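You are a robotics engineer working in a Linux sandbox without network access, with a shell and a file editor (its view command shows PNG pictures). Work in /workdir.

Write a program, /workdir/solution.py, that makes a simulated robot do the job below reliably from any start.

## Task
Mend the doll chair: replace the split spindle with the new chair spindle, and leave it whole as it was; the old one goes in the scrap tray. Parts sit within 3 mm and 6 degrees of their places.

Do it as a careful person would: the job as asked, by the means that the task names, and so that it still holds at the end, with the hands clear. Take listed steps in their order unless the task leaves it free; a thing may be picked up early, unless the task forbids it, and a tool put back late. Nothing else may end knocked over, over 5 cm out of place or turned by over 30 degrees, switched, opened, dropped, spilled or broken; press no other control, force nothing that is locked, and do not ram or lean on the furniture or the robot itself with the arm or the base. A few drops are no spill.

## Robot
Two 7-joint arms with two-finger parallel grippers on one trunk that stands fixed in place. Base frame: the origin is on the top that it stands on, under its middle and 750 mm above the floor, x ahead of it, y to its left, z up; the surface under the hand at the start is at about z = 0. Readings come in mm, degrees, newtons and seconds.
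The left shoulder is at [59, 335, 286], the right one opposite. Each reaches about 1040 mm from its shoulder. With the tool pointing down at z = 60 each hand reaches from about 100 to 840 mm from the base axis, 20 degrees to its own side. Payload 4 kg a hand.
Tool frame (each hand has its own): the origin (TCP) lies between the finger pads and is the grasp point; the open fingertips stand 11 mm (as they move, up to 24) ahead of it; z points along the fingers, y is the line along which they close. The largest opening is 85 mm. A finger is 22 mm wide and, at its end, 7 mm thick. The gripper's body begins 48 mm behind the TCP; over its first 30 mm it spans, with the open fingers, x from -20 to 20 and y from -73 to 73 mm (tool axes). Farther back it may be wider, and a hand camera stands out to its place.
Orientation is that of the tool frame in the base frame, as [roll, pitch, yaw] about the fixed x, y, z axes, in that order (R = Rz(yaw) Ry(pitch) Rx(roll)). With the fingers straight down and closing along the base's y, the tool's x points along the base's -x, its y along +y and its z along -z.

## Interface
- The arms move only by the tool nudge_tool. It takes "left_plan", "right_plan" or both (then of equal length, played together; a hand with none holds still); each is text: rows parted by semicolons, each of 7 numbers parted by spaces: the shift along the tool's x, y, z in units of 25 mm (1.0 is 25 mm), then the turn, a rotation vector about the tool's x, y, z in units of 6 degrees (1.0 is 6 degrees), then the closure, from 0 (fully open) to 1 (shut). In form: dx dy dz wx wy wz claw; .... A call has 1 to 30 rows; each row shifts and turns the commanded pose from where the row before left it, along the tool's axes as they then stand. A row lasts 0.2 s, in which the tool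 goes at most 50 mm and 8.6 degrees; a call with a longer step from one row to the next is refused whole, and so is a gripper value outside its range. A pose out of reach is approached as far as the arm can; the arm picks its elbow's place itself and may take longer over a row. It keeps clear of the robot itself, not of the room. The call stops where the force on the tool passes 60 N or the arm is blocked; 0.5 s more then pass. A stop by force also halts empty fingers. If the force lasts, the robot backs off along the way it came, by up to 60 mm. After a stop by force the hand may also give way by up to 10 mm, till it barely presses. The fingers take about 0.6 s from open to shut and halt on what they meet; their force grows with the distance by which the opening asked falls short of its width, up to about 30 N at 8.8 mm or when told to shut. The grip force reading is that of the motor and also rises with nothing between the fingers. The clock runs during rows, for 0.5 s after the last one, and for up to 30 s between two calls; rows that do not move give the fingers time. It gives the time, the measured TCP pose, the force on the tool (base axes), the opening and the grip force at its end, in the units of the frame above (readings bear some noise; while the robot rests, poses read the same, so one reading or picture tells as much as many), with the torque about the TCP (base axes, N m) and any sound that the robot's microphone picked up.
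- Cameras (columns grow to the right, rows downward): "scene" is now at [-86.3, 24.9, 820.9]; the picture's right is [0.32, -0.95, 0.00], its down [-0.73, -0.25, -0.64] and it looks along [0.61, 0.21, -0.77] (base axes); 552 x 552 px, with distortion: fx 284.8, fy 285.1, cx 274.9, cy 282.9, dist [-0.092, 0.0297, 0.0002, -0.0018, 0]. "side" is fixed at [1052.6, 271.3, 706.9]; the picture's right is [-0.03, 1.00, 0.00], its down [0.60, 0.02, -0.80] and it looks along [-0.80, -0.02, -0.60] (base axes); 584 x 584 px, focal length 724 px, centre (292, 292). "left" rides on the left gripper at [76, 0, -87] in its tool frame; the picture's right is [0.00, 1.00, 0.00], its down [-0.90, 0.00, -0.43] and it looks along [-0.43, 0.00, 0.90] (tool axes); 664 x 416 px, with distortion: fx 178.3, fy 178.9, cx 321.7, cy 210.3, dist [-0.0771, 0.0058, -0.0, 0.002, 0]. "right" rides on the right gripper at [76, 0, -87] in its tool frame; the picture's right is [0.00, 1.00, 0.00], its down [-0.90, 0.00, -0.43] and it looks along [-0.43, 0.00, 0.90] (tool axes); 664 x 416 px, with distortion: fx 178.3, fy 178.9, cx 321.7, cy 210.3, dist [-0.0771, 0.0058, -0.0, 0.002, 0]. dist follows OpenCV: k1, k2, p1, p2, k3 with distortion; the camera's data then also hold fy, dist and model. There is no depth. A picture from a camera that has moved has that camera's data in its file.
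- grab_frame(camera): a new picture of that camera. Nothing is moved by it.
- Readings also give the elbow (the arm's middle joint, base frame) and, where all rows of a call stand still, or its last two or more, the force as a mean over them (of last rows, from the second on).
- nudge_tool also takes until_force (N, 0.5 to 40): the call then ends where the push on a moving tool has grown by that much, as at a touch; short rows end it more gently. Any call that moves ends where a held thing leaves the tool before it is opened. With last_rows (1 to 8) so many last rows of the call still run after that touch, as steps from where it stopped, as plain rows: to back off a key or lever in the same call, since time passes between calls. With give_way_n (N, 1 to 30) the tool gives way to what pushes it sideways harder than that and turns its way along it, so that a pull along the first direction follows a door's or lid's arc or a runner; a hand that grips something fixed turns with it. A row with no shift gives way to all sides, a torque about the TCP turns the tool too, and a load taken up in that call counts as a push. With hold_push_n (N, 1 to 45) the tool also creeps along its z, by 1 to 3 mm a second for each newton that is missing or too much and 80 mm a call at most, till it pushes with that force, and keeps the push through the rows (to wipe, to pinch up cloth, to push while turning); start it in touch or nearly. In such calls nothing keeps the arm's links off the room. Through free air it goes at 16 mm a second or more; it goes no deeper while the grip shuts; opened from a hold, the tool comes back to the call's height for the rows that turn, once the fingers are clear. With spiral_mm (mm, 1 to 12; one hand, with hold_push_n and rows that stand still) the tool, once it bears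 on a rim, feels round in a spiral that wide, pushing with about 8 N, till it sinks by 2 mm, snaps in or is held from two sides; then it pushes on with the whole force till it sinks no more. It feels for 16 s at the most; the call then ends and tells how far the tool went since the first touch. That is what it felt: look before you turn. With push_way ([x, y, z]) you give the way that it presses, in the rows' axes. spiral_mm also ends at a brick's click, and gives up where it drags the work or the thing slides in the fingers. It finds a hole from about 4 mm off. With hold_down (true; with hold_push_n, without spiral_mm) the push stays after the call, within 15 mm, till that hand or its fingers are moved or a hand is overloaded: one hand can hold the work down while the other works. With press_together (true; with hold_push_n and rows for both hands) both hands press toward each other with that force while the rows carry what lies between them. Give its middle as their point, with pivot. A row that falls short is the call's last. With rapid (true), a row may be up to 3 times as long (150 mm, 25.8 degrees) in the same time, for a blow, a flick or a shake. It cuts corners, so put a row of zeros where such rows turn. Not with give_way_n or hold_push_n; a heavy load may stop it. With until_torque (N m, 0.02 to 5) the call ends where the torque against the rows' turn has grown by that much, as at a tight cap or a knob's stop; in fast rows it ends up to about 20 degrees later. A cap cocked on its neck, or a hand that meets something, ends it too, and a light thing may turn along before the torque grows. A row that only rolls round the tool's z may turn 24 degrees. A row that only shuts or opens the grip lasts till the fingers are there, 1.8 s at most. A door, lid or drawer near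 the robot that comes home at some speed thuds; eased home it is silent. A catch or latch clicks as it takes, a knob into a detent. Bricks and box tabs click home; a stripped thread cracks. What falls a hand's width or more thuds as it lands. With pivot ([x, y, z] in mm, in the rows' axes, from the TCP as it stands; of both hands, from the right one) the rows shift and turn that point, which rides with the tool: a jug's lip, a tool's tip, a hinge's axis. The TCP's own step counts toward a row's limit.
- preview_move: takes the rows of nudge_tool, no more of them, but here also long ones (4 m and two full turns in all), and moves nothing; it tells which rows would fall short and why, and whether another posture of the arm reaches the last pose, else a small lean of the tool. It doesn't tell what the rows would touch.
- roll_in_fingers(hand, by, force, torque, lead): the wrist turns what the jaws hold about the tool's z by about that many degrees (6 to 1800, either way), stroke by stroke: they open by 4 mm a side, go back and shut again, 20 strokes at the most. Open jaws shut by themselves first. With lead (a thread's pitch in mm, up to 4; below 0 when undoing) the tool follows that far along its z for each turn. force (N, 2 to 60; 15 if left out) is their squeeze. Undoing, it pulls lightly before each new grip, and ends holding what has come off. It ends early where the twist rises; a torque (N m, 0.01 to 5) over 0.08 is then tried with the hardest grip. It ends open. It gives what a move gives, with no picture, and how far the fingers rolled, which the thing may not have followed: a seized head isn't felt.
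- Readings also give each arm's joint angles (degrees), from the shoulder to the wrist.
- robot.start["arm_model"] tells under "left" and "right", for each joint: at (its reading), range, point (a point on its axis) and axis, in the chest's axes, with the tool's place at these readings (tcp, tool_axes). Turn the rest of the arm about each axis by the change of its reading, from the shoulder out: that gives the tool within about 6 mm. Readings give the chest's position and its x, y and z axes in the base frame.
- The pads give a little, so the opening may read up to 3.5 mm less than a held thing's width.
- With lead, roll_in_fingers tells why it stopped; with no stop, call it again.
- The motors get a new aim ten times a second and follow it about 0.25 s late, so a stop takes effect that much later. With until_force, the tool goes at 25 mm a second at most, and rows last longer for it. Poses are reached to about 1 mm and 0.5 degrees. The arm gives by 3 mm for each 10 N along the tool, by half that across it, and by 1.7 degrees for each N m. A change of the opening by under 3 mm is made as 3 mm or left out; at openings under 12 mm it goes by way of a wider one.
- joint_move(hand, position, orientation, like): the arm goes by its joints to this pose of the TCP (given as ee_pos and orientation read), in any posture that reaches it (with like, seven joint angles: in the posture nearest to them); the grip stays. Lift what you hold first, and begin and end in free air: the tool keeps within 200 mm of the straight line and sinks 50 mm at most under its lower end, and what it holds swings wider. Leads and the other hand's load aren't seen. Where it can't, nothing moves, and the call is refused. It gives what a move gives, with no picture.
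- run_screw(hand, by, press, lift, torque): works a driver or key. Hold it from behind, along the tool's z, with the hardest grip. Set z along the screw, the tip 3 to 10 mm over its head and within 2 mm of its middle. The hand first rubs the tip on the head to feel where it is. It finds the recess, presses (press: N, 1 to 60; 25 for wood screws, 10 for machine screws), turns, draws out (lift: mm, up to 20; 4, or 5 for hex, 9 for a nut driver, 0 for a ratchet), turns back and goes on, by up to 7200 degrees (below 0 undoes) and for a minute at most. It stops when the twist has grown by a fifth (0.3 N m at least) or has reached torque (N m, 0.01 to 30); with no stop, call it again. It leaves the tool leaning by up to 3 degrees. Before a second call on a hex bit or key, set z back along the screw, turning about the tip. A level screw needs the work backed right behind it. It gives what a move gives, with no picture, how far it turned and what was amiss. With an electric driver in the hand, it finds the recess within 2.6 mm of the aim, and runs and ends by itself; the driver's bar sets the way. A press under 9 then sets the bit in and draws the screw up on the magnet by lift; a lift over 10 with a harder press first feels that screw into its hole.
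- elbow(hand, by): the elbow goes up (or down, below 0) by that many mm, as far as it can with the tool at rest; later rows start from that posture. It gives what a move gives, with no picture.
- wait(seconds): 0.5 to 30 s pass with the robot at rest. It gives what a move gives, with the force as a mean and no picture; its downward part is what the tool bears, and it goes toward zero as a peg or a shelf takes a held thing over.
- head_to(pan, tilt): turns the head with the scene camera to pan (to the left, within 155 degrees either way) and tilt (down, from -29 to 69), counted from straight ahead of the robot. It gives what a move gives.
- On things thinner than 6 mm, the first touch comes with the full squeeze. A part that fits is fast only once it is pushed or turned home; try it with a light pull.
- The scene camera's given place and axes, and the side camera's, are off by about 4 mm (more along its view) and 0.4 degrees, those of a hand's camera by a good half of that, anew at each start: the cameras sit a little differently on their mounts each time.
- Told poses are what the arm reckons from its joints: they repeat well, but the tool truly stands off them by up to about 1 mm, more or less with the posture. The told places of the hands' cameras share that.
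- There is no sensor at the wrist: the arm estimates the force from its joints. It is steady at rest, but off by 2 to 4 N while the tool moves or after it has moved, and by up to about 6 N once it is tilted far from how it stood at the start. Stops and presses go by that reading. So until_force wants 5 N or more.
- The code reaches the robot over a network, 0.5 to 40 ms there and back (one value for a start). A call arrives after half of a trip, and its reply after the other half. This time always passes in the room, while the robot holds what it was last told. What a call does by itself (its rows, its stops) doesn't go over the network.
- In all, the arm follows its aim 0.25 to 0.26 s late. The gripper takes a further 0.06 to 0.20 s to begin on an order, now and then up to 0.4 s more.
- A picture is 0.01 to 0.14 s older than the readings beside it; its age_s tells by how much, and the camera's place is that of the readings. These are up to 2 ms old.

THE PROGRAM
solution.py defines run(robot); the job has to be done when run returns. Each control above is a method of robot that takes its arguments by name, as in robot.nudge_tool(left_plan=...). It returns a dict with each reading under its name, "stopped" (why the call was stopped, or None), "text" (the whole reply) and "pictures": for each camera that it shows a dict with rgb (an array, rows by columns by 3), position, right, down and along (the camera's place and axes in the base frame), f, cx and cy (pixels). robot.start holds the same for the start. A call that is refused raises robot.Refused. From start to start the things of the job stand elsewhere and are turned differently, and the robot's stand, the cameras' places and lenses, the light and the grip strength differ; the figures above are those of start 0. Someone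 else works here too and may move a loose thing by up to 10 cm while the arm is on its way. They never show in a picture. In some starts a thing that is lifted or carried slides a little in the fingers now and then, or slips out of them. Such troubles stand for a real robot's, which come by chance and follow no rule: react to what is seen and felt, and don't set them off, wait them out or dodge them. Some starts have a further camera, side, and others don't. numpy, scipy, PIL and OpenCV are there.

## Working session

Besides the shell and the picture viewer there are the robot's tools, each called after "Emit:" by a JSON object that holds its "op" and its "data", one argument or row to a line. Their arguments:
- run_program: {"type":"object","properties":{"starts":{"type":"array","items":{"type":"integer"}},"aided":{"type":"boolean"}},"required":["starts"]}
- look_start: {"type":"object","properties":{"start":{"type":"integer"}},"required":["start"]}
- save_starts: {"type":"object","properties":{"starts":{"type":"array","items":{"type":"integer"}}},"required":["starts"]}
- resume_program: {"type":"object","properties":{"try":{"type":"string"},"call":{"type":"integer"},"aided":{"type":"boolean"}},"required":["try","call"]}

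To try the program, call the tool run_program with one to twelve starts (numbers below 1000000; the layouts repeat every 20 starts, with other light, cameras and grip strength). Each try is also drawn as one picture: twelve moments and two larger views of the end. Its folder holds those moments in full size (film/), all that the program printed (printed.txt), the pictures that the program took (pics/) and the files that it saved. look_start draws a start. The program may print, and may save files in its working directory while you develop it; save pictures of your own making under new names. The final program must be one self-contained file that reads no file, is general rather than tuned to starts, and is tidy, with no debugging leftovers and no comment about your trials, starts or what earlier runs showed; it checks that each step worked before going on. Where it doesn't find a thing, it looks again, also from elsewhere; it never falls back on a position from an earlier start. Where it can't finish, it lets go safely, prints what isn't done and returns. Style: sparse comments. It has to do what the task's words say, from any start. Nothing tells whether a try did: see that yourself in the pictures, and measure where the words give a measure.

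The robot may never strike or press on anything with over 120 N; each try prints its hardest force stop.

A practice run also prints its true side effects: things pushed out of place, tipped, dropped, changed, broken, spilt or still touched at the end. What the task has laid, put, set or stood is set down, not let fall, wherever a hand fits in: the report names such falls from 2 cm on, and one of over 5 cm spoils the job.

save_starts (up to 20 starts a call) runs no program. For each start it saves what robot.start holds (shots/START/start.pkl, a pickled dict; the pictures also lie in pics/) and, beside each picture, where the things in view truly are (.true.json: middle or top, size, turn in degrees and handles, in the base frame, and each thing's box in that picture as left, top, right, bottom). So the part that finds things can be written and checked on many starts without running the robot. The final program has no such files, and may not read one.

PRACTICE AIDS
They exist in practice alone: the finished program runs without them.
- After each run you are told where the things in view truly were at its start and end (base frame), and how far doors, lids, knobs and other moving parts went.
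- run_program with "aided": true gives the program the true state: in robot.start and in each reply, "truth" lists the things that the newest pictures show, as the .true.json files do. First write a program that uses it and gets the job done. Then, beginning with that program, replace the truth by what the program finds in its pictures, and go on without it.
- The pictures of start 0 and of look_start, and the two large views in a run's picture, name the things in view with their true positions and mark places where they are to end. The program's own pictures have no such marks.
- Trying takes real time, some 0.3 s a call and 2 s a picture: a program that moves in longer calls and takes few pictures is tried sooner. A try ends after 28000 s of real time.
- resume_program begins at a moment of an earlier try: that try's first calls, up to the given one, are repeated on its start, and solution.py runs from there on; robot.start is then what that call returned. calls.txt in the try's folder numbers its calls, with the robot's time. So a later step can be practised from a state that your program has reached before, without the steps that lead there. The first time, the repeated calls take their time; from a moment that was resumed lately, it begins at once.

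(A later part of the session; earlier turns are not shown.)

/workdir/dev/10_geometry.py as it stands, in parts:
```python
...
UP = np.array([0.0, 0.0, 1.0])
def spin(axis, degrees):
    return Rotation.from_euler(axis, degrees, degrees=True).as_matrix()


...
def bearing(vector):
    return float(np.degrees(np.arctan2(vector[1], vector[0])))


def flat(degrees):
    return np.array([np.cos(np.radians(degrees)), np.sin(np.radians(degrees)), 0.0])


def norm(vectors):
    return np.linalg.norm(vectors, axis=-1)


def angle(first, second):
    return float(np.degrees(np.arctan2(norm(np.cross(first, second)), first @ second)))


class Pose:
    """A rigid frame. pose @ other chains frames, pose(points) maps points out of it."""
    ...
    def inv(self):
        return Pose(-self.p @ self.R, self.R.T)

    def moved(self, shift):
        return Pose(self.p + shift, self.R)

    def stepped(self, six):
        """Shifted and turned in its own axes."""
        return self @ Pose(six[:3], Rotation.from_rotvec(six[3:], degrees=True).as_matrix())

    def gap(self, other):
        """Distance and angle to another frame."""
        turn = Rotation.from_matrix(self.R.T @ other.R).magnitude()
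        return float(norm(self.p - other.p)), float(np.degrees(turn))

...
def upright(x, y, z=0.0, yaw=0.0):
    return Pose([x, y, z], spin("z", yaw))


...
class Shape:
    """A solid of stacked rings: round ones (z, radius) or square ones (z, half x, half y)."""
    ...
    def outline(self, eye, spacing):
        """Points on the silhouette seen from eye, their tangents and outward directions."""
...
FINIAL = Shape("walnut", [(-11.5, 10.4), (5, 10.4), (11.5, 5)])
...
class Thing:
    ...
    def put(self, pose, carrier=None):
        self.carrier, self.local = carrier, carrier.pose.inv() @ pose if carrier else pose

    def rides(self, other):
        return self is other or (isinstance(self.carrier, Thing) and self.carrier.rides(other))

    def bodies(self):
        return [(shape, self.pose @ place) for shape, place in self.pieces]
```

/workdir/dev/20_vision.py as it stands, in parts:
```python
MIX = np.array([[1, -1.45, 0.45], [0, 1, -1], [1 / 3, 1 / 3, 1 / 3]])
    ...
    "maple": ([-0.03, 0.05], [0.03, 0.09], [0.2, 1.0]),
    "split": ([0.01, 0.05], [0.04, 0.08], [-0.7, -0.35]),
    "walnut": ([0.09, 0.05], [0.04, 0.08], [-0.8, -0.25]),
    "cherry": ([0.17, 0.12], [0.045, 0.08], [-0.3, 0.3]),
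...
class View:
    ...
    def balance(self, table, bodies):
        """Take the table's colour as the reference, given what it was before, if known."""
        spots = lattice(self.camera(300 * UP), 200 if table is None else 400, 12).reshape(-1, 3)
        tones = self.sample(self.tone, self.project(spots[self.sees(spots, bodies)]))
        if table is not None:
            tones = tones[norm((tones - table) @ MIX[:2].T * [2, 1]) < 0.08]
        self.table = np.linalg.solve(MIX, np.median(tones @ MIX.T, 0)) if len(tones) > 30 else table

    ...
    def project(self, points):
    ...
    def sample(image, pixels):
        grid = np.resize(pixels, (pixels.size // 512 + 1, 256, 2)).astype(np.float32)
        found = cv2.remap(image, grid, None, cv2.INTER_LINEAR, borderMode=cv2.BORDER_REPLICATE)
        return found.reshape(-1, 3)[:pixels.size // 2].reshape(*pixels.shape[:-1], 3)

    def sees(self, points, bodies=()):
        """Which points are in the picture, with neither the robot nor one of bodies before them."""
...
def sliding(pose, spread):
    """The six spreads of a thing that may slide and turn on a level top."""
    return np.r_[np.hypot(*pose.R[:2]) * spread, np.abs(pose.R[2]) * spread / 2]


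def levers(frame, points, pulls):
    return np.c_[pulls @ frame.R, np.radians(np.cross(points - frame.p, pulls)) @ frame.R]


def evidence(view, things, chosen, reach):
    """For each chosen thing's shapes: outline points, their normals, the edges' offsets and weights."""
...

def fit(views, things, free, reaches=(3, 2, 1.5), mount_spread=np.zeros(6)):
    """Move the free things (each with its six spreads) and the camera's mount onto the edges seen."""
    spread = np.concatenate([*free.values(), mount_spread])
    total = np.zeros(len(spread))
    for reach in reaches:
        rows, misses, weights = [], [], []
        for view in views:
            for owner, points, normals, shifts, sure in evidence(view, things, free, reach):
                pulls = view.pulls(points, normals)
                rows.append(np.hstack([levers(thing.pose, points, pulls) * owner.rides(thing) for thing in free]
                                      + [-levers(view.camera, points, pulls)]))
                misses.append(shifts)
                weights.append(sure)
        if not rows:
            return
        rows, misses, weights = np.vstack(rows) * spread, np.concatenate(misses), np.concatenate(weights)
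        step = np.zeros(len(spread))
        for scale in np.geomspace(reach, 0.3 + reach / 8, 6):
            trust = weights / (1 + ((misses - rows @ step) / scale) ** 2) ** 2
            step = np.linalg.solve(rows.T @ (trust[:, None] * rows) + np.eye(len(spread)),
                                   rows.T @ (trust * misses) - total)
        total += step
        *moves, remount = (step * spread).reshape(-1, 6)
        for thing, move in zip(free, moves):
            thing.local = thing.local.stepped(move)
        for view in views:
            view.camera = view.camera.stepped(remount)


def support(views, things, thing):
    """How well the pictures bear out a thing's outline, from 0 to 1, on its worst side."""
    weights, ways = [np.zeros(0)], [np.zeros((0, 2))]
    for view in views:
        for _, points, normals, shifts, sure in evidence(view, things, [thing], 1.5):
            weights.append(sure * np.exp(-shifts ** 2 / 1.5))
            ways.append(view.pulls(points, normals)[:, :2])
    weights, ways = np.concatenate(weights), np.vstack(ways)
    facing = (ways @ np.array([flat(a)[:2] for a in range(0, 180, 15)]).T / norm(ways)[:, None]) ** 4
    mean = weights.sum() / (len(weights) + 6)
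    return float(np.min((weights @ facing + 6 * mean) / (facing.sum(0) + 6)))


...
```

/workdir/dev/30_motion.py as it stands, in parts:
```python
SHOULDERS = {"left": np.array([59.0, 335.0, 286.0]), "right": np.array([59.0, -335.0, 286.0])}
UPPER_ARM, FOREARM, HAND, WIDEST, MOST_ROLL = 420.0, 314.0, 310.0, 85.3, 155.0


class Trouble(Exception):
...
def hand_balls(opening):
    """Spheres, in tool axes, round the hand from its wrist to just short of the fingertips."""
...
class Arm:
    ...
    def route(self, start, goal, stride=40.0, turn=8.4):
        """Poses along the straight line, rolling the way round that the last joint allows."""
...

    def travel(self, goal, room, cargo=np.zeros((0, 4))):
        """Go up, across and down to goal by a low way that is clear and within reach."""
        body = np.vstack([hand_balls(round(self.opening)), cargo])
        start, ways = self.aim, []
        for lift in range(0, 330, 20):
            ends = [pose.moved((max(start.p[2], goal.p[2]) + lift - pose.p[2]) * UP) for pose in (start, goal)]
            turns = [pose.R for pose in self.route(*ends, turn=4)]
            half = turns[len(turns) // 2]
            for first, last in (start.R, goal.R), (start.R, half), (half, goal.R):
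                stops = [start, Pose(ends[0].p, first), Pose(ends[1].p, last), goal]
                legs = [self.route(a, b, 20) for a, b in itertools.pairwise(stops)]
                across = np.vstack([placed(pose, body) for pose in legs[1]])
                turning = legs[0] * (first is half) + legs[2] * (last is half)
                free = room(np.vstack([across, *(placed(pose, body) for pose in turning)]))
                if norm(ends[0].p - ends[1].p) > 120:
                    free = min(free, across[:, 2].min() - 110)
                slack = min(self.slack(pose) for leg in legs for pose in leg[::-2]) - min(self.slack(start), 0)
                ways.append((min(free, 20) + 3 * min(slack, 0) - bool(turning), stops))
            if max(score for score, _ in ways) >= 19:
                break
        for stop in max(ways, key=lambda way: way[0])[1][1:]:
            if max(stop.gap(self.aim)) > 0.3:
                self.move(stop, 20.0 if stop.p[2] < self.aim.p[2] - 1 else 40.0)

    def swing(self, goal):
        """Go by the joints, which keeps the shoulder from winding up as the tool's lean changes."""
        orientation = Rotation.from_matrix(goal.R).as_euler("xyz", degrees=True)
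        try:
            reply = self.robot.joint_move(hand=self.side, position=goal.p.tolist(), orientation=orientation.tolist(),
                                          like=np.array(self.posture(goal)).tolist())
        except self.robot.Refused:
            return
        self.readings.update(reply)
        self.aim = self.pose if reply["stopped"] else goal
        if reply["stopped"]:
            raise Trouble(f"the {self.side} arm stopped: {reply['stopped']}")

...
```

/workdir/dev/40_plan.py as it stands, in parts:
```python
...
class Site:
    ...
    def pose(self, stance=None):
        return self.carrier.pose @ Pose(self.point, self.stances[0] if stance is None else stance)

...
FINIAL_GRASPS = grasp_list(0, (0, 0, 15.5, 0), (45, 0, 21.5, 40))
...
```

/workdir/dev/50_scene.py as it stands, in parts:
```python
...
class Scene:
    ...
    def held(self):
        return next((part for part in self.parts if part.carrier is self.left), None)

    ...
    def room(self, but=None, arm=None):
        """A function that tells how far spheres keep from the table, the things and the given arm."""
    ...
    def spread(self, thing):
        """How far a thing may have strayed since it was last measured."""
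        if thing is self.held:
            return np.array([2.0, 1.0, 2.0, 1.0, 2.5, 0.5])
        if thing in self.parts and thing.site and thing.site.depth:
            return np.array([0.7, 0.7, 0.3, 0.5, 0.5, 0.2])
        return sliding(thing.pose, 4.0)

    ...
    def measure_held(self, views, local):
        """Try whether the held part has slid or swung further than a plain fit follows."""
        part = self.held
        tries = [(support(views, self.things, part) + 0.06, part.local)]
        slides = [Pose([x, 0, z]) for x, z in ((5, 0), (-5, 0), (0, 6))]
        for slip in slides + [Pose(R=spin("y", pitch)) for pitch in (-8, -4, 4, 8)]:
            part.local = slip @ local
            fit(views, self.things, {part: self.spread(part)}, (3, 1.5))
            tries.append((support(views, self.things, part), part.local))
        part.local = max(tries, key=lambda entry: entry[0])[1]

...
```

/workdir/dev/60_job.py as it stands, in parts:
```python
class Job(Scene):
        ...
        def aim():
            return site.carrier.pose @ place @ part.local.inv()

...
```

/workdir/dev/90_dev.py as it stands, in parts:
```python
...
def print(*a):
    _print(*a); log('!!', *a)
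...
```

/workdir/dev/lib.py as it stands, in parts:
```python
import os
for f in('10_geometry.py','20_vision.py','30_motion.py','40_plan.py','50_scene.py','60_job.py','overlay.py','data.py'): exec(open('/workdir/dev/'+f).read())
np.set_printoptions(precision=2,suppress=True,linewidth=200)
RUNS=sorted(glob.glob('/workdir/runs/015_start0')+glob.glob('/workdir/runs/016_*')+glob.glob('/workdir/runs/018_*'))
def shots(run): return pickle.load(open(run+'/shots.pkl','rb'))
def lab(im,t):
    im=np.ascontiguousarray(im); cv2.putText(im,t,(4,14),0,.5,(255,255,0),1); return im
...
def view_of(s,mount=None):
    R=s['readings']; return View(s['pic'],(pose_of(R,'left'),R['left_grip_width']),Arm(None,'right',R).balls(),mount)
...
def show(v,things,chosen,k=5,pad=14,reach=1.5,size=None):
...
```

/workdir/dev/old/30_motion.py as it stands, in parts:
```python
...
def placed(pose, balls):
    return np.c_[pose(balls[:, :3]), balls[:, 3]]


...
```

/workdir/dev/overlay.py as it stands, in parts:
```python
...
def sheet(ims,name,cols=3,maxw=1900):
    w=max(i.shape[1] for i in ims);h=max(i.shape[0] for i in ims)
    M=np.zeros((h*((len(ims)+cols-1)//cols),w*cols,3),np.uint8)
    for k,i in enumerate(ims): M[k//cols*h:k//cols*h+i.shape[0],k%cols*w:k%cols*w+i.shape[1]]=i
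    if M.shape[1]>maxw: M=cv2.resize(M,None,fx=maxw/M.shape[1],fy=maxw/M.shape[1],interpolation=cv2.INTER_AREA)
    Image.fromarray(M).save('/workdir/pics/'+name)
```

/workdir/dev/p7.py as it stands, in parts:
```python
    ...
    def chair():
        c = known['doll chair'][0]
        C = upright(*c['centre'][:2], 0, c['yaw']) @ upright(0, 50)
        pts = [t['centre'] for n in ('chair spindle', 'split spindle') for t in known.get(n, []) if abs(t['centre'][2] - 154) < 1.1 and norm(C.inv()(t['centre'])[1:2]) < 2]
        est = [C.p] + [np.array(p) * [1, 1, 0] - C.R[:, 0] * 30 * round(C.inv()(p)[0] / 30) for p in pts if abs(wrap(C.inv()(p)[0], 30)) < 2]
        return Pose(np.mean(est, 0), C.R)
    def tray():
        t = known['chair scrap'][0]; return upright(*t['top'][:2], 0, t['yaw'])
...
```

```bash
cd /workdir/dev; cat >> lib.py <<'EOF'
class Fake:
    def __init__(s,R): s.start=R
def scene_of(s,key='state'):
    """rebuild the Job and View of a dev shot"""
    j=Job(Fake(s['readings'])); every=[j.chair,j.tray,j.holder,*j.parts]
    for t,(p,R,c,lost,site) in zip(every,s.get(key) or s['state']):
        t.local=Pose(p,R); t.carrier=j.left if c=='left' else None if c is None else every[c]; t.lost=lost
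        if hasattr(t,'sites'): t.site=None if site is None else t.sites[site]
    j.mount=Pose(*s['mount']); v=view_of(s,j.mount); v.table=j.table=s['table']
    return j,v,every
EOF
cat overlay.py data.py; cat > a1.py <<'EOF'
exec(open('lib.py').read())
S=shots('/workdir/runs/021_start28')
ims=[]
for k in (21,31,32,29):
    j,v,E=scene_of(S[k]); 
    ims.append(lab(S[k]['pic']['rgb'].copy(),f"{k} {S[k]['tag']}"))
j,v,E=scene_of(S[32],'after'); 
for _,P,n,sh,su in evidence(v,j.things,[j.new],1.5):
    for q in v.project(P): cv2.circle(ims[2],tuple(np.round(q).astype(int).tolist()),0,(0,0,255),-1)
sheet(ims,2,'a1')
EOF
export OMP_NUM_THREADS=1; python3 a1.py
```

```text
import pickle,numpy as np,cv2,json,glob
from PIL import Image
def truth_of(i):
    T={}
    for f in glob.glob(f'/workdir/shots/{i}/pics/*.true.json'):
        for t in json.load(open(f))['things']: T[(t['name'],tuple(t.get('centre',t.get('top'))))]=t
    return list(T.values())
def draw(view,bodies,k=4,box=None,mount=None):
    im=cv2.resize((view.rgb-12).astype(np.uint8),None,fx=k,fy=k,interpolation=cv2.INTER_CUBIC); allp=[]
    for b in range(len(bodies)):
        P,px,n=view.outline(bodies,b)
        allp.append(px)
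        for q in px: cv2.circle(im,tuple(np.round((q+.5)*k-.5).astype(int)),1,(0,255,255),-1)
    if box is None:
        a=np.vstack(allp); box=[*(a.min(0)-12),*(a.max(0)+12)]
    x0,y0,x1,y1=[max(0,int(v*k)) for v in box]
    return im[y0:y1,x0:x1]
def sheet(ims,name,cols=3,maxw=1900):
    w=max(i.shape[1] for i in ims);h=max(i.shape[0] for i in ims)
    M=np.zeros((h*((len(ims)+cols-1)//cols),w*cols,3),np.uint8)
    for k,i in enumerate(ims): M[k//cols*h:k//cols*h+i.shape[0],k%cols*w:k%cols*w+i.shape[1]]=i
    if M.shape[1]>maxw: M=cv2.resize(M,None,fx=maxw/M.shape[1],fy=maxw/M.shape[1],interpolation=cv2.INTER_AREA)
    Image.fromarray(M).save('/workdir/pics/'+name)
import pickle,glob,json,numpy as np
from scipy.spatial.transform import Rotation
def pose_of(r,h): return Pose(r[h+'_ee_pos'],Rotation.from_euler('xyz',r[h+'_orientation'],degrees=True).as_matrix())
def layout(T):
    g=lambda n:[t for t in T if t['name']==n and 'centre' in t]
    c=g('doll chair')[0]; C=upright(*c['centre'][:2],0,c['yaw'])@upright(0,50)
    t=[t for t in T if t['name']=='chair scrap'][0]; h=[t for t in g('chair spindle') if t['centre'][2]<90][0]
    return C,upright(*t['top'][:2],15,t['yaw']),upright(*h['centre'][:2],10,h['yaw'])
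def bodies_of(C,t,h):
    B=[(SEAT,C@upright(0,-50,95.5))]+[(POST,C@upright(u,0,173)) for u in(-60,60)]+[(SPLIT if u==0 else SPINDLE,C@upright(u,0,154)) for u in(-30,0,30)]
    B+=[(RAIL,C@upright(0,0,218))]+[(FINIAL,C@upright(u,0,242.5)) for u in(-60,60)]
    return B+[(TRAY,t),(HOLDER,h),(SPINDLE,h@upright(0,0,61))]
def start(i): return pickle.load(open(f'/workdir/shots/{i}/start.pkl','rb'))Traceback (most recent call last):
  File "/workdir/dev/a1.py", line 10, in <module>
    sheet(ims,2,'a1')
    ~~~~~^^^^^^^^^^^^
  File "<string>", line 20, in sheet
TypeError: unsupported operand type(s) for +: 'int' and 'str'
```

```bash
cd /workdir/dev; sed -i "s/sheet(ims,2,'a1')/sheet(ims,'a1.png',2)/" a1.py; export OMP_NUM_THREADS=1; python3 a1.py
```

```text
(no output)
```

View /workdir/pics/a1.png

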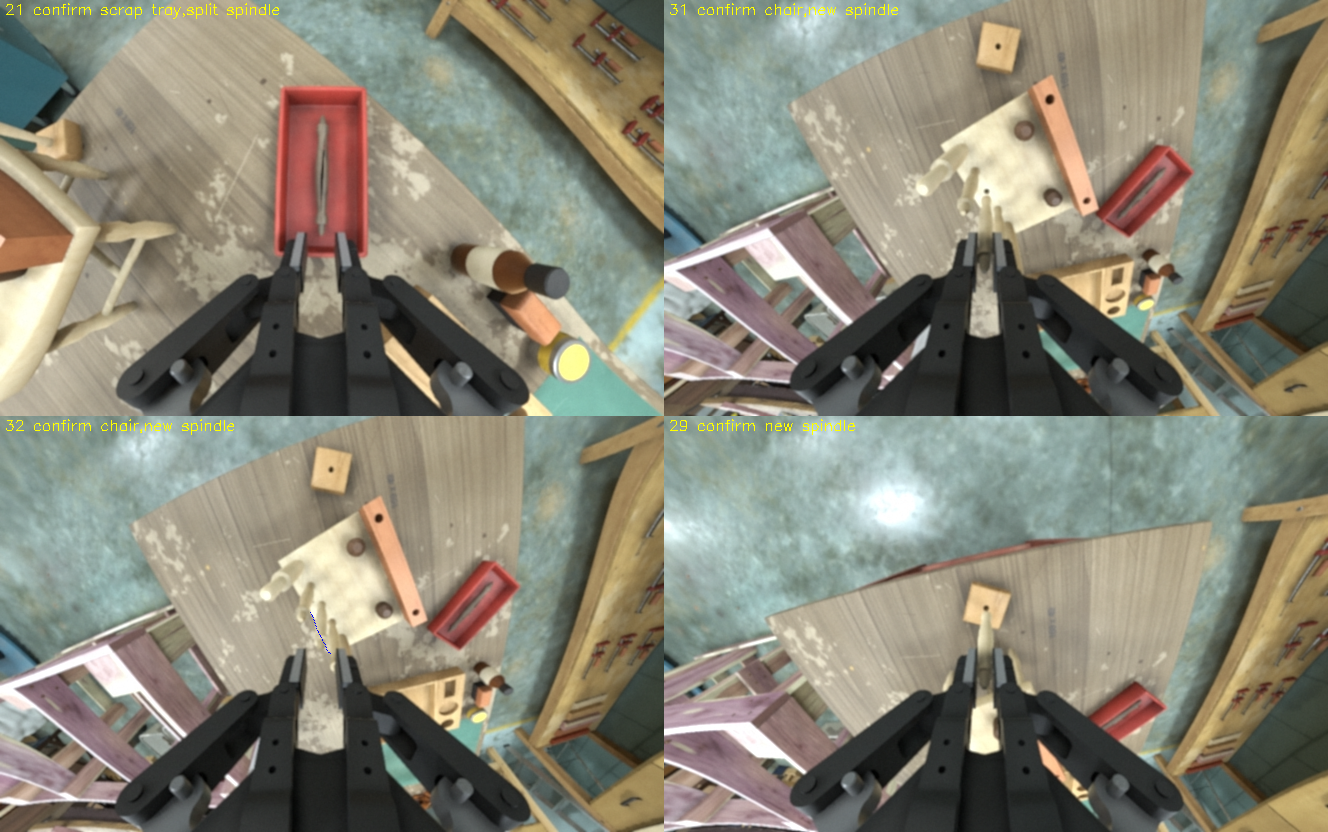

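```bash
cd /workdir/dev; cat > a2.py <<'EOF'
exec(open('lib.py').read())
for run in RUNS+glob.glob('/workdir/runs/021_start2[28]'):
    out=[];tab=None
    for s in shots(run):
        t=[x for x in s['truth'] or [] if x['name']=='split spindle']
        if not t: continue
        t=t[0]; v=view_of(s); v.balance(None,[])
        if v.table is None: continue
        lying=t['centre'][2]<14
        if not lying: continue
        best=None
        for a in range(0,180,3):
            P=np.array(t['centre'])+np.outer(np.r_[-45:-20:3,20:45:3],flat(a))+[0,0,3]
            ok=v.sees(P)
            if ok.sum()<14: continue
            c=(v.sample(v.tone,v.project(P[ok]))-v.table)@MIX.T
            if best is None or c[:,0].mean()<best[:,0].mean(): best=c
        if best is not None: out.append((round(norm(v.camera.p-t['centre'])),np.median(best,0)))
    print(run[-11:],out[:3])
EOF
export OMP_NUM_THREADS=1; python3 a2.py
```

```text
/015_start0 [(209, array([ 0.01, -0.01,  0.04])), (504, array([ 0.12, -0.04, -0.17])), (347, array([ 0.06, -0.06, -0.14]))]
/016_start1 [(211, array([-0.02, -0.07,  0.1 ])), (349, array([ 0.06, -0.02, -0.24])), (331, array([ 0.05, -0.01, -0.25]))]
016_start10 [(208, array([ 0.01, -0.01, -0.14])), (581, array([-0.02,  0.05, -0.58])), (475, array([-0.01,  0.1 ,  0.11]))]
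016_start12 []
/016_start2 []
/016_start4 []
/016_start7 [(209, array([ 0.02, -0.03, -0.12])), (401, array([ 0.05, -0.02, -0.4 ])), (386, array([ 0.05, -0.02, -0.42]))]
018_start22 [(196, array([ 0.01,  0.  , -0.03])), (437, array([ 0.06,  0.01, -0.45])), (420, array([ 0.05,  0.03, -0.43]))]
018_start23 [(216, array([ 0.02, -0.06, -0.17])), (481, array([ 0.  , -0.06, -0.24])), (467, array([-0.01, -0.07, -0.18]))]
018_start24 []
018_start25 [(216, array([ 0.14, -0.02, -0.3 ])), (504, array([ 0.11, -0.07, -0.83])), (334, array([ 0.04, -0.04, -0.3 ]))]
018_start26 [(210, array([ 0.02, -0.02, -0.23])), (411, array([ 0.6 , -0.06, -0.56])), (431, array([ 0.06, -0.05, -0.28]))]
018_start27 [(216, array([ 0.03, -0.03, -0.24])), (401, array([ 0.05, -0.02, -0.46])), (385, array([ 0.04, -0.02, -0.44]))]
018_start28 [(217, array([ 0.04, -0.01,  0.01])), (455, array([ 0.1 , -0.03, -0.28])), (442, array([ 0.09, -0.03, -0.27]))]
018_start29 [(217, array([ 0.01, -0.04,  0.01])), (383, array([ 0.07, -0.06, -0.11])), (372, array([ 0.05, -0.04, -0.14]))]
018_start31 [(217, array([ 0.01, -0.01, -0.08])), (398, array([ 0.27, -0.08, -0.29])), (400, array([ 0.26, -0.07, -0.27]))]
018_start32 [(216, array([ 0.01, -0.04, -0.11])), (459, array([ 0.38, -0.11, -0.35])), (480, array([ 0.13, -0.05, -0.46]))]
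018_start33 [(216, array([ 0.01, -0.03, -0.06])), (387, array([ 0.19, -0.04, -0.43])), (368, array([ 0.18, -0.04, -0.49]))]
018_start34 [(216, array([ 0.1 , -0.01, -0.36])), (340, array([ 0.06, -0.02, -0.52])), (322, array([ 0.04, -0.02, -0.48]))]
021_start22 [(191, array([ 0.03,  0.  , -0.34])), (509, array([ 0.18, -0.05, -0.31])), (421, array([ 0.12, -0.03, -0.26]))]
021_start28 [(184, array([ 0.04, -0.02, -0.14])), (498, array([ 0.18, -0.05, -0.22])), (510, array([ 0.13, -0.06, -0.31]))]
```

```bash
cd /workdir/dev; cat > a3.py <<'EOF'
exec(open('lib.py').read())
ims=[]
for run in ('021_start28','021_start22'):
    S=shots('/workdir/runs/'+run)
    s=S[21]; j,v,E=scene_of(s); j.tray.local=Pose(*s['after'][1][:2])
    p=j.split.pose; j.split.put(upright(*p.p[:2],12,bearing(p.R[:,2]))@Pose(R=spin('y',90)),j.tray)
    fit([v],j.things,{j.split:sliding(j.split.pose,8)},(4,3,2,1.5))
    print(support([v],j.things,j.split),j.split.pose.p,[t['centre'] for t in s['truth'] if t['name']=='split spindle'])
    ims.append(show(v,j.things,[j.split],size=500))
    for k in (26,) if run[-2:]=='22' else (32,):
        j,v,E=scene_of(S[k]); fit([v],j.things,{t:j.spread(t) for t in(j.chair,j.new)},(4,2.5,1.5)); print(support([v],j.things,j.new)); ims.append(show(v,j.things,[j.new],size=500))
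S=shots('/workdir/runs/021_start22')
for k in (11,32,33,37):
    j,v,E=scene_of(S[k],'after'); ims.append(show(v,j.things,[j.held],size=500))
sheet(ims,'a1.png',4)
EOF
export OMP_NUM_THREADS=1; python3 a3.py
```

```text
0.13162350508605616 [569.09 127.34  12.  ] [[570.0, 130.0, 12.0]]
0.18176437882667837
0.25740465835922105 [598.74 245.82  12.  ] [[600.0, 246.0, 12.0]]
0.32061729193493305
```

View /workdir/pics/a1.png

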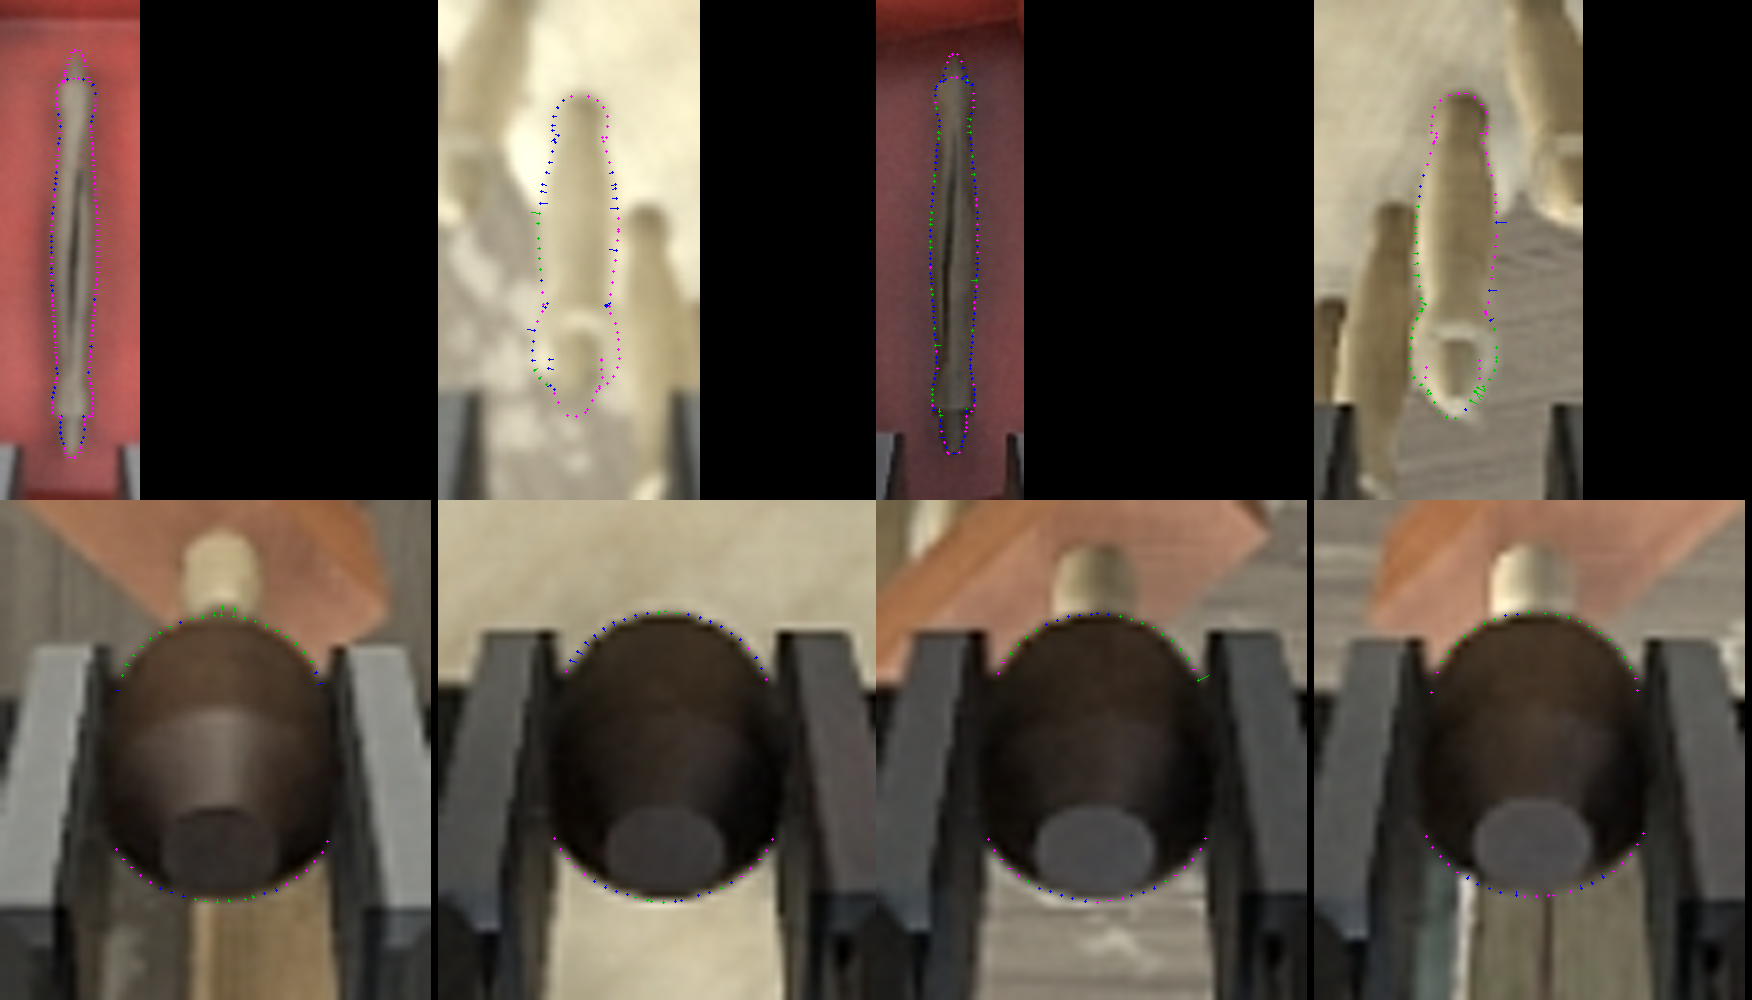

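```bash
cd /workdir/dev; cat > a4.py <<'EOF'
exec(open('lib.py').read())
import sys
TRUE = {'finial': 'walnut finial', 'new spindle': 'chair spindle', 'chair': 'doll chair'}
for run in sys.argv[1:]:
    for k,s in enumerate(shots('/workdir/runs/'+run)):
        if 'after' not in s: continue
        j,v,E=scene_of(s,'after'); j0,_,_=scene_of(s)
        if not j.held: continue
        c=[np.array(x['centre']) for x in s['truth'] if x['name']==TRUE.get(j.held.name,j.held.name)]
        if not c: continue
        c=min(c,key=lambda p:norm(p-j.held.pose.p)); ch=[np.array(x['centre']) for x in s['truth'] if x['name']=='doll chair']
        e=ch[0]-j.chair.pose([0,-50,122]) if ch else np.zeros(3); e[2]=0
        print(run[-7:],k,j.held.name[:6],'before',j0.held.local.p,'after',j.held.local.p,Rotation.from_matrix(j0.held.local.R.T@j.held.local.R).as_rotvec(degrees=True),'true',j.left.pose.inv()(c-e))
EOF
export OMP_NUM_THREADS=1; python3 a4.py 021_start22 021_start28
```

```text
start22 8 finial before [ 0.   0.  15.5] after [-1.46 -0.29 16.47] [0.04 1.35 0.  ] true [-0.56 -0.01 15.5 ]
start22 11 finial before [ 0.   0.  15.5] after [-1.06 -0.14 16.51] [ 0.01  1.4  -0.  ] true [-0.26  0.44 15.4 ]
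start22 12 finial before [-1.06 -0.14 16.51] after [-1.39 -0.25 17.06] [ 0.01  0.41 -0.  ] true [ 0.76  0.1  15.23]
start22 15 crest  before [ 0.  0. 18.] after [ 0.68 -0.55 17.78] [-0.11  0.12 -0.07] true [-0.21  0.26 17.4 ]
start22 16 crest  before [ 0.68 -0.55 17.78] after [ 0.38 -0.25 18.09] [ 0.06 -0.14 -0.01] true [ 0.24 -0.08 18.2 ]
start22 19 split  before [35.1   0.   46.74] after [34.75 -0.69 48.92] [0.28 0.16 0.  ] true [34.31 -1.44 47.31]
start22 20 split  before [34.75 -0.69 48.92] after [34.12 -0.31 48.65] [-0.05 -0.86  0.  ] true [35.74 -0.22 48.34]
start22 23 new sp before [-0. -0. 56.] after [ 0.16  0.55 56.01] [-0.35  0.21  0.  ] true [ 0.24  0.17 56.2 ]
start22 24 new sp before [ 0.16  0.55 56.01] after [ 0.48  0.54 55.73] [-0.33 -0.91  0.  ] true [ 0.1   1.11 56.6 ]
start22 25 new sp before [ 0.48  0.54 55.73] after [-0.41  0.69 54.94] [ 0.38 -0.69  0.  ] true [-0.22  0.45 57.4 ]
start22 28 crest  before [ 0.  0. 18.] after [-0.49  0.33 18.01] [-0.08  0.24 -0.26] true [-0.11 -0.45 18.  ]
start22 29 crest  before [-0.49  0.33 18.01] after [-0.27 -0.   17.81] [ 0.06 -0.4   0.01] true [ 0.53  0.34 17.9 ]
start22 32 finial before [ 0.   0.  15.5] after [-1.61  0.08 15.45] [0.   0.91 0.  ] true [-0.65  0.36 14.2 ]
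start22 33 finial before [-1.61  0.08 15.45] after [-1.92 -0.09 16.02] [ 0.02  0.5  -0.  ] true [ 0.09  0.57 14.9 ]
start22 36 finial before [ 0.   0.  15.5] after [-1.17  0.07 16.55] [-0.01  1.17 -0.  ] true [-0.22 -0.28 16.1 ]
start22 37 finial before [-1.17  0.07 16.55] after [-1.66  0.05 17.06] [-0.    0.53 -0.  ] true [-0.35  0.03 16.1 ]
start28 8 finial before [ 0.   0.  15.5] after [-0.58  0.1  15.2 ] [-0.    0.13 -0.  ] true [-0.61 -0.21 15.6 ]
start28 11 finial before [ 0.   0.  15.5] after [-1.14  0.08 14.93] [-0.01  0.31 -0.  ] true [-0.58 -0.52 15.8 ]
start28 12 finial before [-1.14  0.08 14.93] after [-1.03  0.02 15.07] [0.01 0.07 0.  ] true [-0.9  -0.17 15.79]
start28 15 crest  before [ 0.  0. 18.] after [-0.07  0.22 18.19] [0.07 0.27 0.15] true [ 0.31 -0.6  18.5 ]
start28 16 crest  before [-0.07  0.22 18.19] after [-0.12 -0.21 18.58] [-0.07  0.49 -0.13] true [ 0.11  0.05 18.8 ]
start28 19 split  before [39.32  0.   41.53] after [39.23  0.04 43.63] [-0.42  0.23 -0.  ] true [39.38  0.09 41.46]
start28 20 split  before [39.23  0.04 43.63] after [38.96  0.61 43.48] [-0.04 -0.49  0.  ] true [40.25 -0.14 41.17]
start28 29 new sp before [-0. -0. 56.] after [ 0.41  0.87 56.15] [-0.52 -0.35  0.  ] true [-0.55  0.3  55.2 ]
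start28 30 new sp before [ 0.41  0.87 56.15] after [ 0.01  0.58 55.87] [0.15 0.37 0.  ] true [ 0.08  0.03 55.71]
start28 31 new sp before [ 0.01  0.58 55.87] after [-0.06  0.7  55.96] [-0.26  0.44  0.  ] true [ 0.46  0.4  55.  ]
```

```bash
cd /workdir/dev; cp *.py old/ 2>/dev/null; python3 - <<'EOF'
import re
def sub(f,a,b):
    s=open(f).read(); assert s.count(a)==1,(f,a,s.count(a)); open(f,'w').write(s.replace(a,b))
# travel
s=open('30_motion.py').read()
a=s.index('    def travel('); b=s.index('    def swing(')
s=s[:a]+'''    def travel(self, goal, room, cargo):
        """Go to a level that is clear and within reach, across on it, and from there to goal."""
        body = np.vstack([hand_balls(round(self.opening)), cargo])
        start, ways = self.aim, []
        low, high = sorted([start.p[2], goal.p[2]])
        for level in sorted({*np.arange(high, high + 330, 20), *np.arange(high, low, -20), low},
                            key=lambda z: abs(z - high)):
            ends = [pose.moved((level - pose.p[2]) * UP) for pose in (start, goal)]
            turns = [pose.R for pose in self.route(*ends, turn=4)]
            half = turns[len(turns) // 2]
            for first, last in (start.R, goal.R), (start.R, half), (half, goal.R):
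                stops = [start, Pose(ends[0].p, first), Pose(ends[1].p, last), goal]
                legs = [self.route(a, b, 20) for a, b in itertools.pairwise(stops)]
                checked = (first is half or level < start.p[2], True, last is half or level < goal.p[2])
                swept = [np.vstack([placed(pose, body) for pose in leg]) for leg in legs]
                free = room(np.vstack(list(itertools.compress(swept, checked))))
                if norm(ends[0].p - ends[1].p) > 120:
                    free = min(free, swept[1][:, 2].min() - CLUTTER)
                slack = min(self.slack(pose) for leg in legs for pose in leg[::-2])
                slack -= min(self.slack(start), self.slack(goal), 0)
                ways.append((min(free, 20) + 3 * min(slack, 0) - (first is half or last is half), stops))
            if max(score for score, _ in ways) >= 19:
                break
        for stop in max(ways, key=lambda way: way[0])[1][1:]:
            if max(stop.gap(self.aim)) > 0.3:
                self.move(stop, 20.0 if stop.p[2] < self.aim.p[2] - 1 else 40.0)

'''+s[b:]
s=s.replace('''WIDEST, MOST_ROLL = 420.0, 314.0, 310.0, 85.3, 155.0
''','''WIDEST, MOST_ROLL = 420.0, 314.0, 310.0, 85.3, 155.0
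CLUTTER = 110.0  # longer ways keep above this, for whatever else stands on the table
''')
open('30_motion.py','w').write(s)
# fit with edge bias
s=open('20_vision.py').read()
a=s.index('def fit('); b=s.index('def support(')
s=s[:a]+'''def fit(views, things, free, reaches=(3, 2, 1.5), mount_spread=np.zeros(6)):
    """Move the free things (each with its six spreads) and the camera's mount onto the edges seen.

    Blur makes an outline look a little wider or narrower, which is solved for as well.
    """
    spread = np.concatenate([*free.values(), mount_spread, np.full(len(free), 0.3)])
    total, kept = np.zeros(len(spread)), 6 * len(free) + 6
    for reach in reaches:
        rows, misses, weights = [], [], []
        for view in views:
            for owner, points, normals, shifts, sure in evidence(view, things, free, reach):
                pulls = view.pulls(points, normals)
                rows.append(np.hstack([*(levers(thing.pose, points, pulls) * owner.rides(thing) for thing in free),
                                       -levers(view.camera, points, pulls),
                                       np.tile([owner is thing for thing in free], (len(points), 1))]))
                misses.append(shifts)
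                weights.append(sure)
        if not rows:
            return
        rows, misses, weights = np.vstack(rows) * spread, np.concatenate(misses), np.concatenate(weights)
        step = np.zeros(len(spread))
        for scale in np.geomspace(reach, 0.3 + reach / 8, 6):
            trust = weights / (1 + ((misses - rows @ step) / scale) ** 2) ** 2
            step = np.linalg.solve(rows.T @ (trust[:, None] * rows) + np.eye(len(spread)),
                                   rows.T @ (trust * misses) - total)
        total[:kept] += step[:kept]
        *moves, remount = (step * spread)[:kept].reshape(-1, 6)
        for thing, move in zip(free, moves):
            thing.local = thing.local.stepped(move)
        for view in views:
            view.camera = view.camera.stepped(remount)


'''+s[b:]
s=s.replace('''"split": ([0.01, 0.05], [0.04, 0.08], [-0.7, -0.35]),''','''"split": ([0.02, 0.02], [0.05, 0.08], [-0.7, -0.2]),''')
s=s.replace('''"walnut": ([0.09, 0.05], [0.04, 0.08], [-0.8, -0.25]),''','''"walnut": ([0.09, 0.05], [0.045, 0.08], [-1.1, -0.25]),''')
open('20_vision.py','w').write(s)
sub('50_scene.py','''            return np.array([2.0, 1.0, 2.0, 1.0, 2.5, 0.5])''','''            return np.array([2.0, 0.7, 1.5, 0.5, thing.shape.half.max() / 25, 0.3])''')
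sub('50_scene.py','''        slides = [Pose([x, 0, z]) for x, z in ((5, 0), (-5, 0), (0, 6))]
        for slip in slides + [Pose(R=spin("y", pitch)) for pitch in (-8, -4, 4, 8)]:''','''        slides = [Pose([x, 0, z]) for x, z in ((5, 0), (-5, 0), (0, 6))]
        for slip in slides + [Pose(R=spin("y", k * self.spread(part)[4])) for k in (-3, -1.5, 1.5, 3)]:''')
EOF
cat > a5.py <<'EOF'
exec(open('lib.py').read())
import sys
TRUE = {'finial': 'walnut finial', 'new spindle': 'chair spindle', 'chair': 'doll chair'}
for run in sys.argv[1:]:
    for k,s in enumerate(shots('/workdir/runs/'+run)):
        if 'after' not in s: continue
        j,v,E=scene_of(s)
        if not j.held: continue
        th=[E[i] for i in s['things']]; 
        if j.held.shape is FINIAL: j.held.local=FINIAL_GRASPS[0][0].inv()
        b=j.held.local
        fit([v],j.things,{t:j.spread(t) for t in th},(4,2.5,1.5)); j.measure_held([v],b)
        c=[np.array(x['centre']) for x in s['truth'] if x['name']==TRUE.get(j.held.name,j.held.name)]
        if not c: continue
        c=min(c,key=lambda p:norm(p-j.held.pose.p)); ch=[np.array(x['centre']) for x in s['truth'] if x['name']=='doll chair']
        e=ch[0]-j.chair.pose([0,-50,122]) if ch else np.zeros(3); e[2]=0
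        print(run[-7:],k,j.held.name[:6],round(support([v],j.things,j.held),2),'before',b.p,'after',j.held.local.p,Rotation.from_matrix(b.R.T@j.held.local.R).as_rotvec(degrees=True),'true',j.left.pose.inv()(c-e))
EOF
export OMP_NUM_THREADS=1; python3 a5.py 021_start22 021_start28 | grep -v crest
```

```text
start22 8 finial 0.39 before [ 0.   0.  15.5] after [-1.17 -0.27 15.99] [ 0.01  0.06 -0.  ] true [-0.56 -0.   15.5 ]
start22 11 finial 0.36 before [ 0.   0.  15.5] after [-0.82 -0.14 16.07] [ 0.01  0.05 -0.  ] true [-0.26  0.44 15.4 ]
start22 12 finial 0.38 before [ 0.   0.  15.5] after [-0.79 -0.21 16.08] [ 0.01  0.04 -0.  ] true [ 0.85  0.12 15.23]
start22 19 split  0.38 before [35.1   0.   46.74] after [34.74 -0.68 47.45] [ 0.23 -0.16  0.  ] true [34.31 -1.44 47.31]
start22 20 split  0.32 before [34.75 -0.69 48.92] after [34.18 -0.31 48.53] [-0.07 -0.91  0.  ] true [35.74 -0.22 48.34]
start22 23 new sp 0.27 before [-0. -0. 56.] after [ 0.19  0.48 56.06] [-0.18  0.13  0.  ] true [ 0.24  0.17 56.2 ]
start22 24 new sp 0.22 before [ 0.16  0.55 56.01] after [-0.02  0.51 55.88] [-0.09  0.17  0.  ] true [ 0.1   1.12 56.6 ]
start22 25 new sp 0.17 before [ 0.48  0.54 55.73] after [-0.43  0.71 55.3 ] [ 0.12 -0.97  0.  ] true [-0.23  0.45 57.4 ]
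start22 32 finial 0.24 before [ 0.   0.  15.5] after [-1.66  0.12 15.41] [-0.    0.03 -0.  ] true [-0.65  0.36 14.2 ]
start22 33 finial 0.39 before [ 0.   0.  15.5] after [-1.63 -0.1  15.55] [ 0.01  0.03 -0.  ] true [ 0.17  0.52 14.9 ]
start22 36 finial 0.27 before [ 0.   0.  15.5] after [-0.95  0.07 16.19] [-0.    0.03 -0.  ] true [-0.22 -0.28 16.1 ]
start22 37 finial 0.36 before [ 0.   0.  15.5] after [-1.01  0.03 15.93] [-0.    0.03 -0.  ] true [-0.34  0.   16.1 ]
start28 8 finial 0.19 before [ 0.   0.  15.5] after [-0.53 -0.14 15.83] [-0.    0.02 -0.  ] true [-0.45 -0.2  15.6 ]
start28 11 finial 0.28 before [ 0.   0.  15.5] after [-1.29  0.04 15.35] [-0.    0.02  0.  ] true [-0.58 -0.52 15.8 ]
start28 12 finial 0.17 before [ 0.   0.  15.5] after [-1.07 -0.07 15.66] [ 0.    0.02 -0.  ] true [-0.74 -0.16 15.8 ]
start28 19 split  0.28 before [39.32  0.   41.53] after [39.25  0.04 42.57] [-0.35 -0.62  0.  ] true [39.38  0.09 41.46]
start28 20 split  0.13 before [39.23  0.04 43.63] after [39.06  0.51 43.7 ] [-0.07 -0.77  0.  ] true [40.25 -0.14 41.17]
start28 29 new sp 0.26 before [-0. -0. 56.] after [ 0.21  0.83 56.03] [-0.21 -0.44  0.  ] true [-0.55  0.3  55.2 ]
start28 30 new sp 0.14 before [ 0.41  0.87 56.15] after [ 0.09  0.65 56.02] [0.01 0.39 0.  ] true [ 0.1   0.14 55.71]
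start28 31 new sp 0.14 before [ 0.01  0.58 55.87] after [-0.03  0.69 55.92] [-0.13  0.43  0.  ] true [ 0.45  0.4  55.  ]
```

```bash
cd /workdir/dev; cat > a6.py <<'EOF'
exec(open('lib.py').read())
ims=[];L=[]
for run in ('021_start22','021_start28'):
    for k,s in enumerate(shots('/workdir/runs/'+run)):
        if 'after' not in s: continue
        j,v,E=scene_of(s,'after')
        for f in j.finials:
            d=v.camera.p-f.pose.p
            if f is not j.held and v.sees(f.pose([[0,0,13],[0,0,0]]),j.bodies(f)).all(): L.append((angle(d,UP),norm(d),run,k,E.index(f)))
L.sort(key=lambda x:-x[0]/x[1]**1.3)
for a,d,run,k,i in L[:8]:
    j,v,E=scene_of(shots('/workdir/runs/'+run)[k],'after'); fit([v],j.things,{E[i]:np.r_[2,2,.5,0,0,0]}); ims.append(lab(show(v,j.things,[E[i]],size=450,pad=6),f'{k} {a:.0f} {d:.0f}'))
sheet(ims,'a1.png',4)
EOF
export OMP_NUM_THREADS=1; python3 a6.py
```

```text
(no output)
```

View /workdir/pics/a1.png

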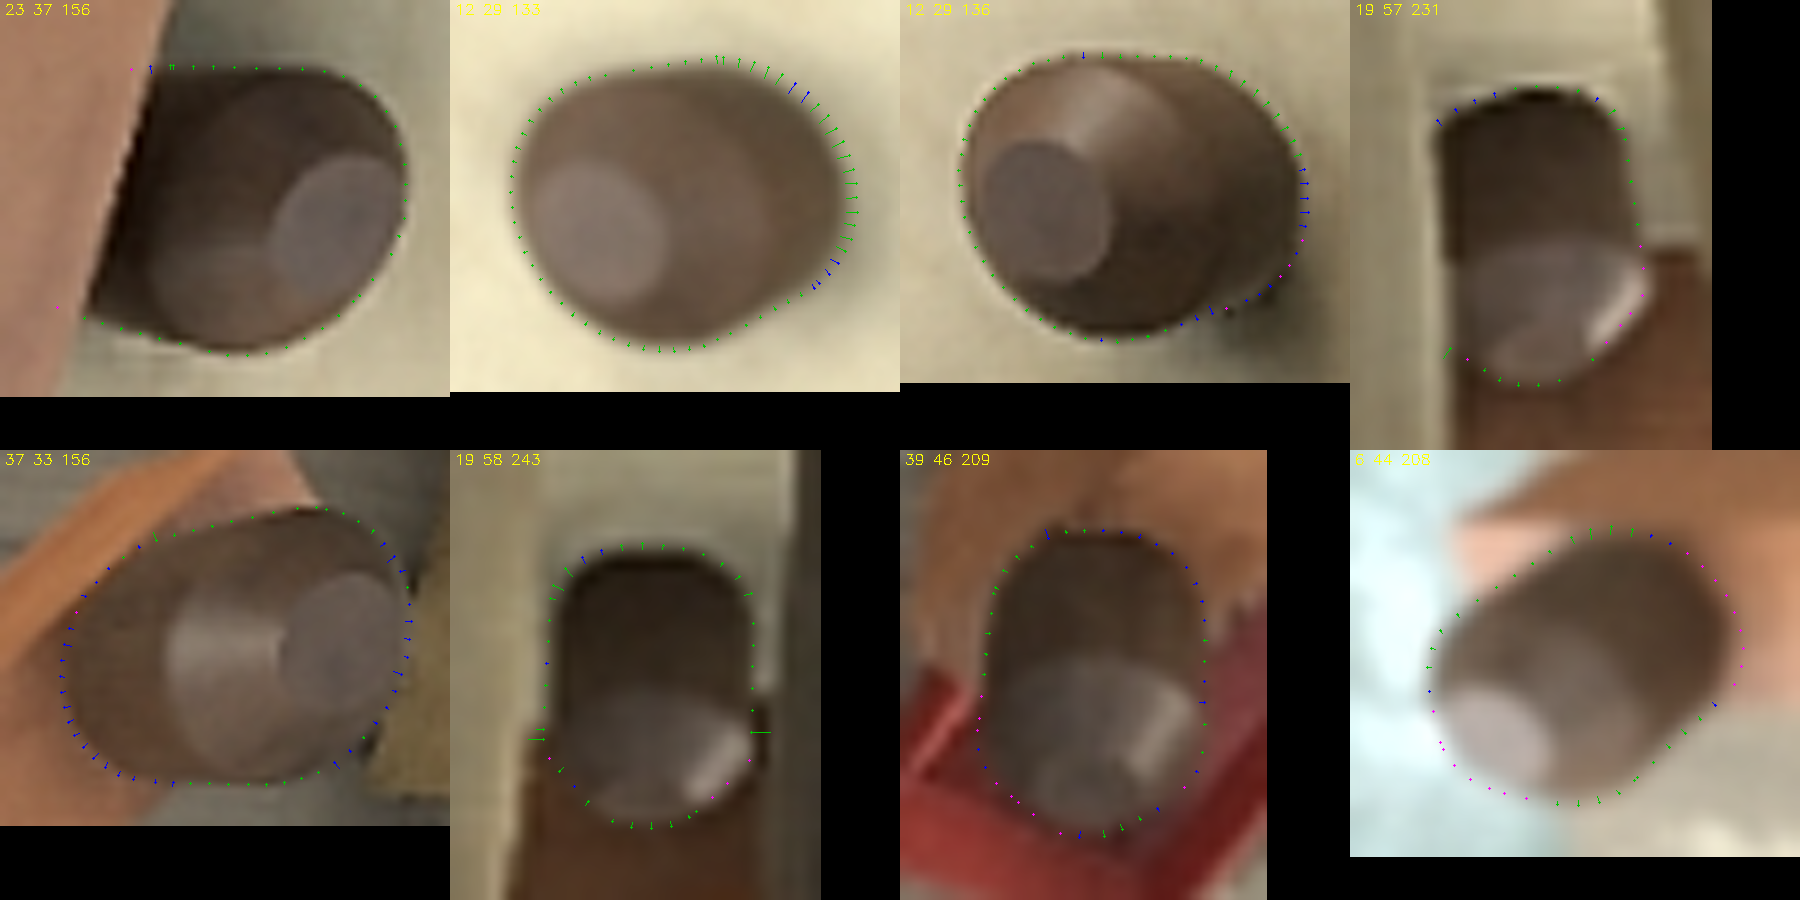

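```bash
cd /workdir/dev; cat > a7.py <<'EOF'
exec(open('lib.py').read())
from scipy.optimize import minimize
D=[]
for run in ('021_start22','021_start28'):
    for k,s in enumerate(shots('/workdir/runs/'+run)):
        if 'after' not in s: continue
        j,v,E=scene_of(s,'after')
        for f in j.finials:
            if norm(v.camera.p-f.pose.p)>190: continue
            fit([v],j.things,{f:np.r_[2,2,.3,0,0,0]})
            for _,P,n,sh,su in evidence(v,j.things,[f],2):
                if (su>.2).sum()<15: continue
                Q=v.project(P)+n*sh[:,None]; D.append((v,f.pose,Q[su>.2],su[su>.2],f is j.held,f.site is f.home))
print(len(D))
def cost(x,verbose=False):
    sh=Shape('walnut',[(-11.5,x[0]),(x[1],x[2]),(11.5,x[3])]); tot=0
    for v,pose,Q,w,held,home in D:
        l,t,o=sh.outline(pose.inv()(v.camera.p),.3/v.focal[0]); P=pose(l); px=v.project(P)
        al=v.project(pose(l+.1*t))-px; n=al[:,::-1]*[1,-1]/norm(al)[:,None]; n*=np.sign(np.sum(n*(v.project(pose(l+.1*o))-px),1))[:,None]
        i=cdist(Q,px).argmin(1); r=np.sum((Q-px[i])*n[i],1); A=np.c_[v.pulls(P[i],n[i])*[3,3,.3],np.full(len(i),.2)]
        W=w.copy()
        for _ in range(3):
            st=np.linalg.solve(A.T@(W[:,None]*A)+np.eye(4),A.T@(W*r)); e=r-A@st; W=w/(1+(e/.4)**2)
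        tot+=np.sum(w*.16*np.log1p((e/.4)**2))+st@st
    return tot
print(cost([10.4,5,10.4,5]))
r=minimize(cost,[10,5,10.4,5],method='Nelder-Mead',options=dict(xatol=.03,fatol=.02,maxfev=150)); print(r.x,r.fun)
EOF
export OMP_NUM_THREADS=1; time python3 a7.py
```

```text
42
112.81860464101203
[10.16  3.58 10.52  4.74] 70.1066900510224
real	0m4.168s
user	0m3.927s
sys	0m0.220s
```

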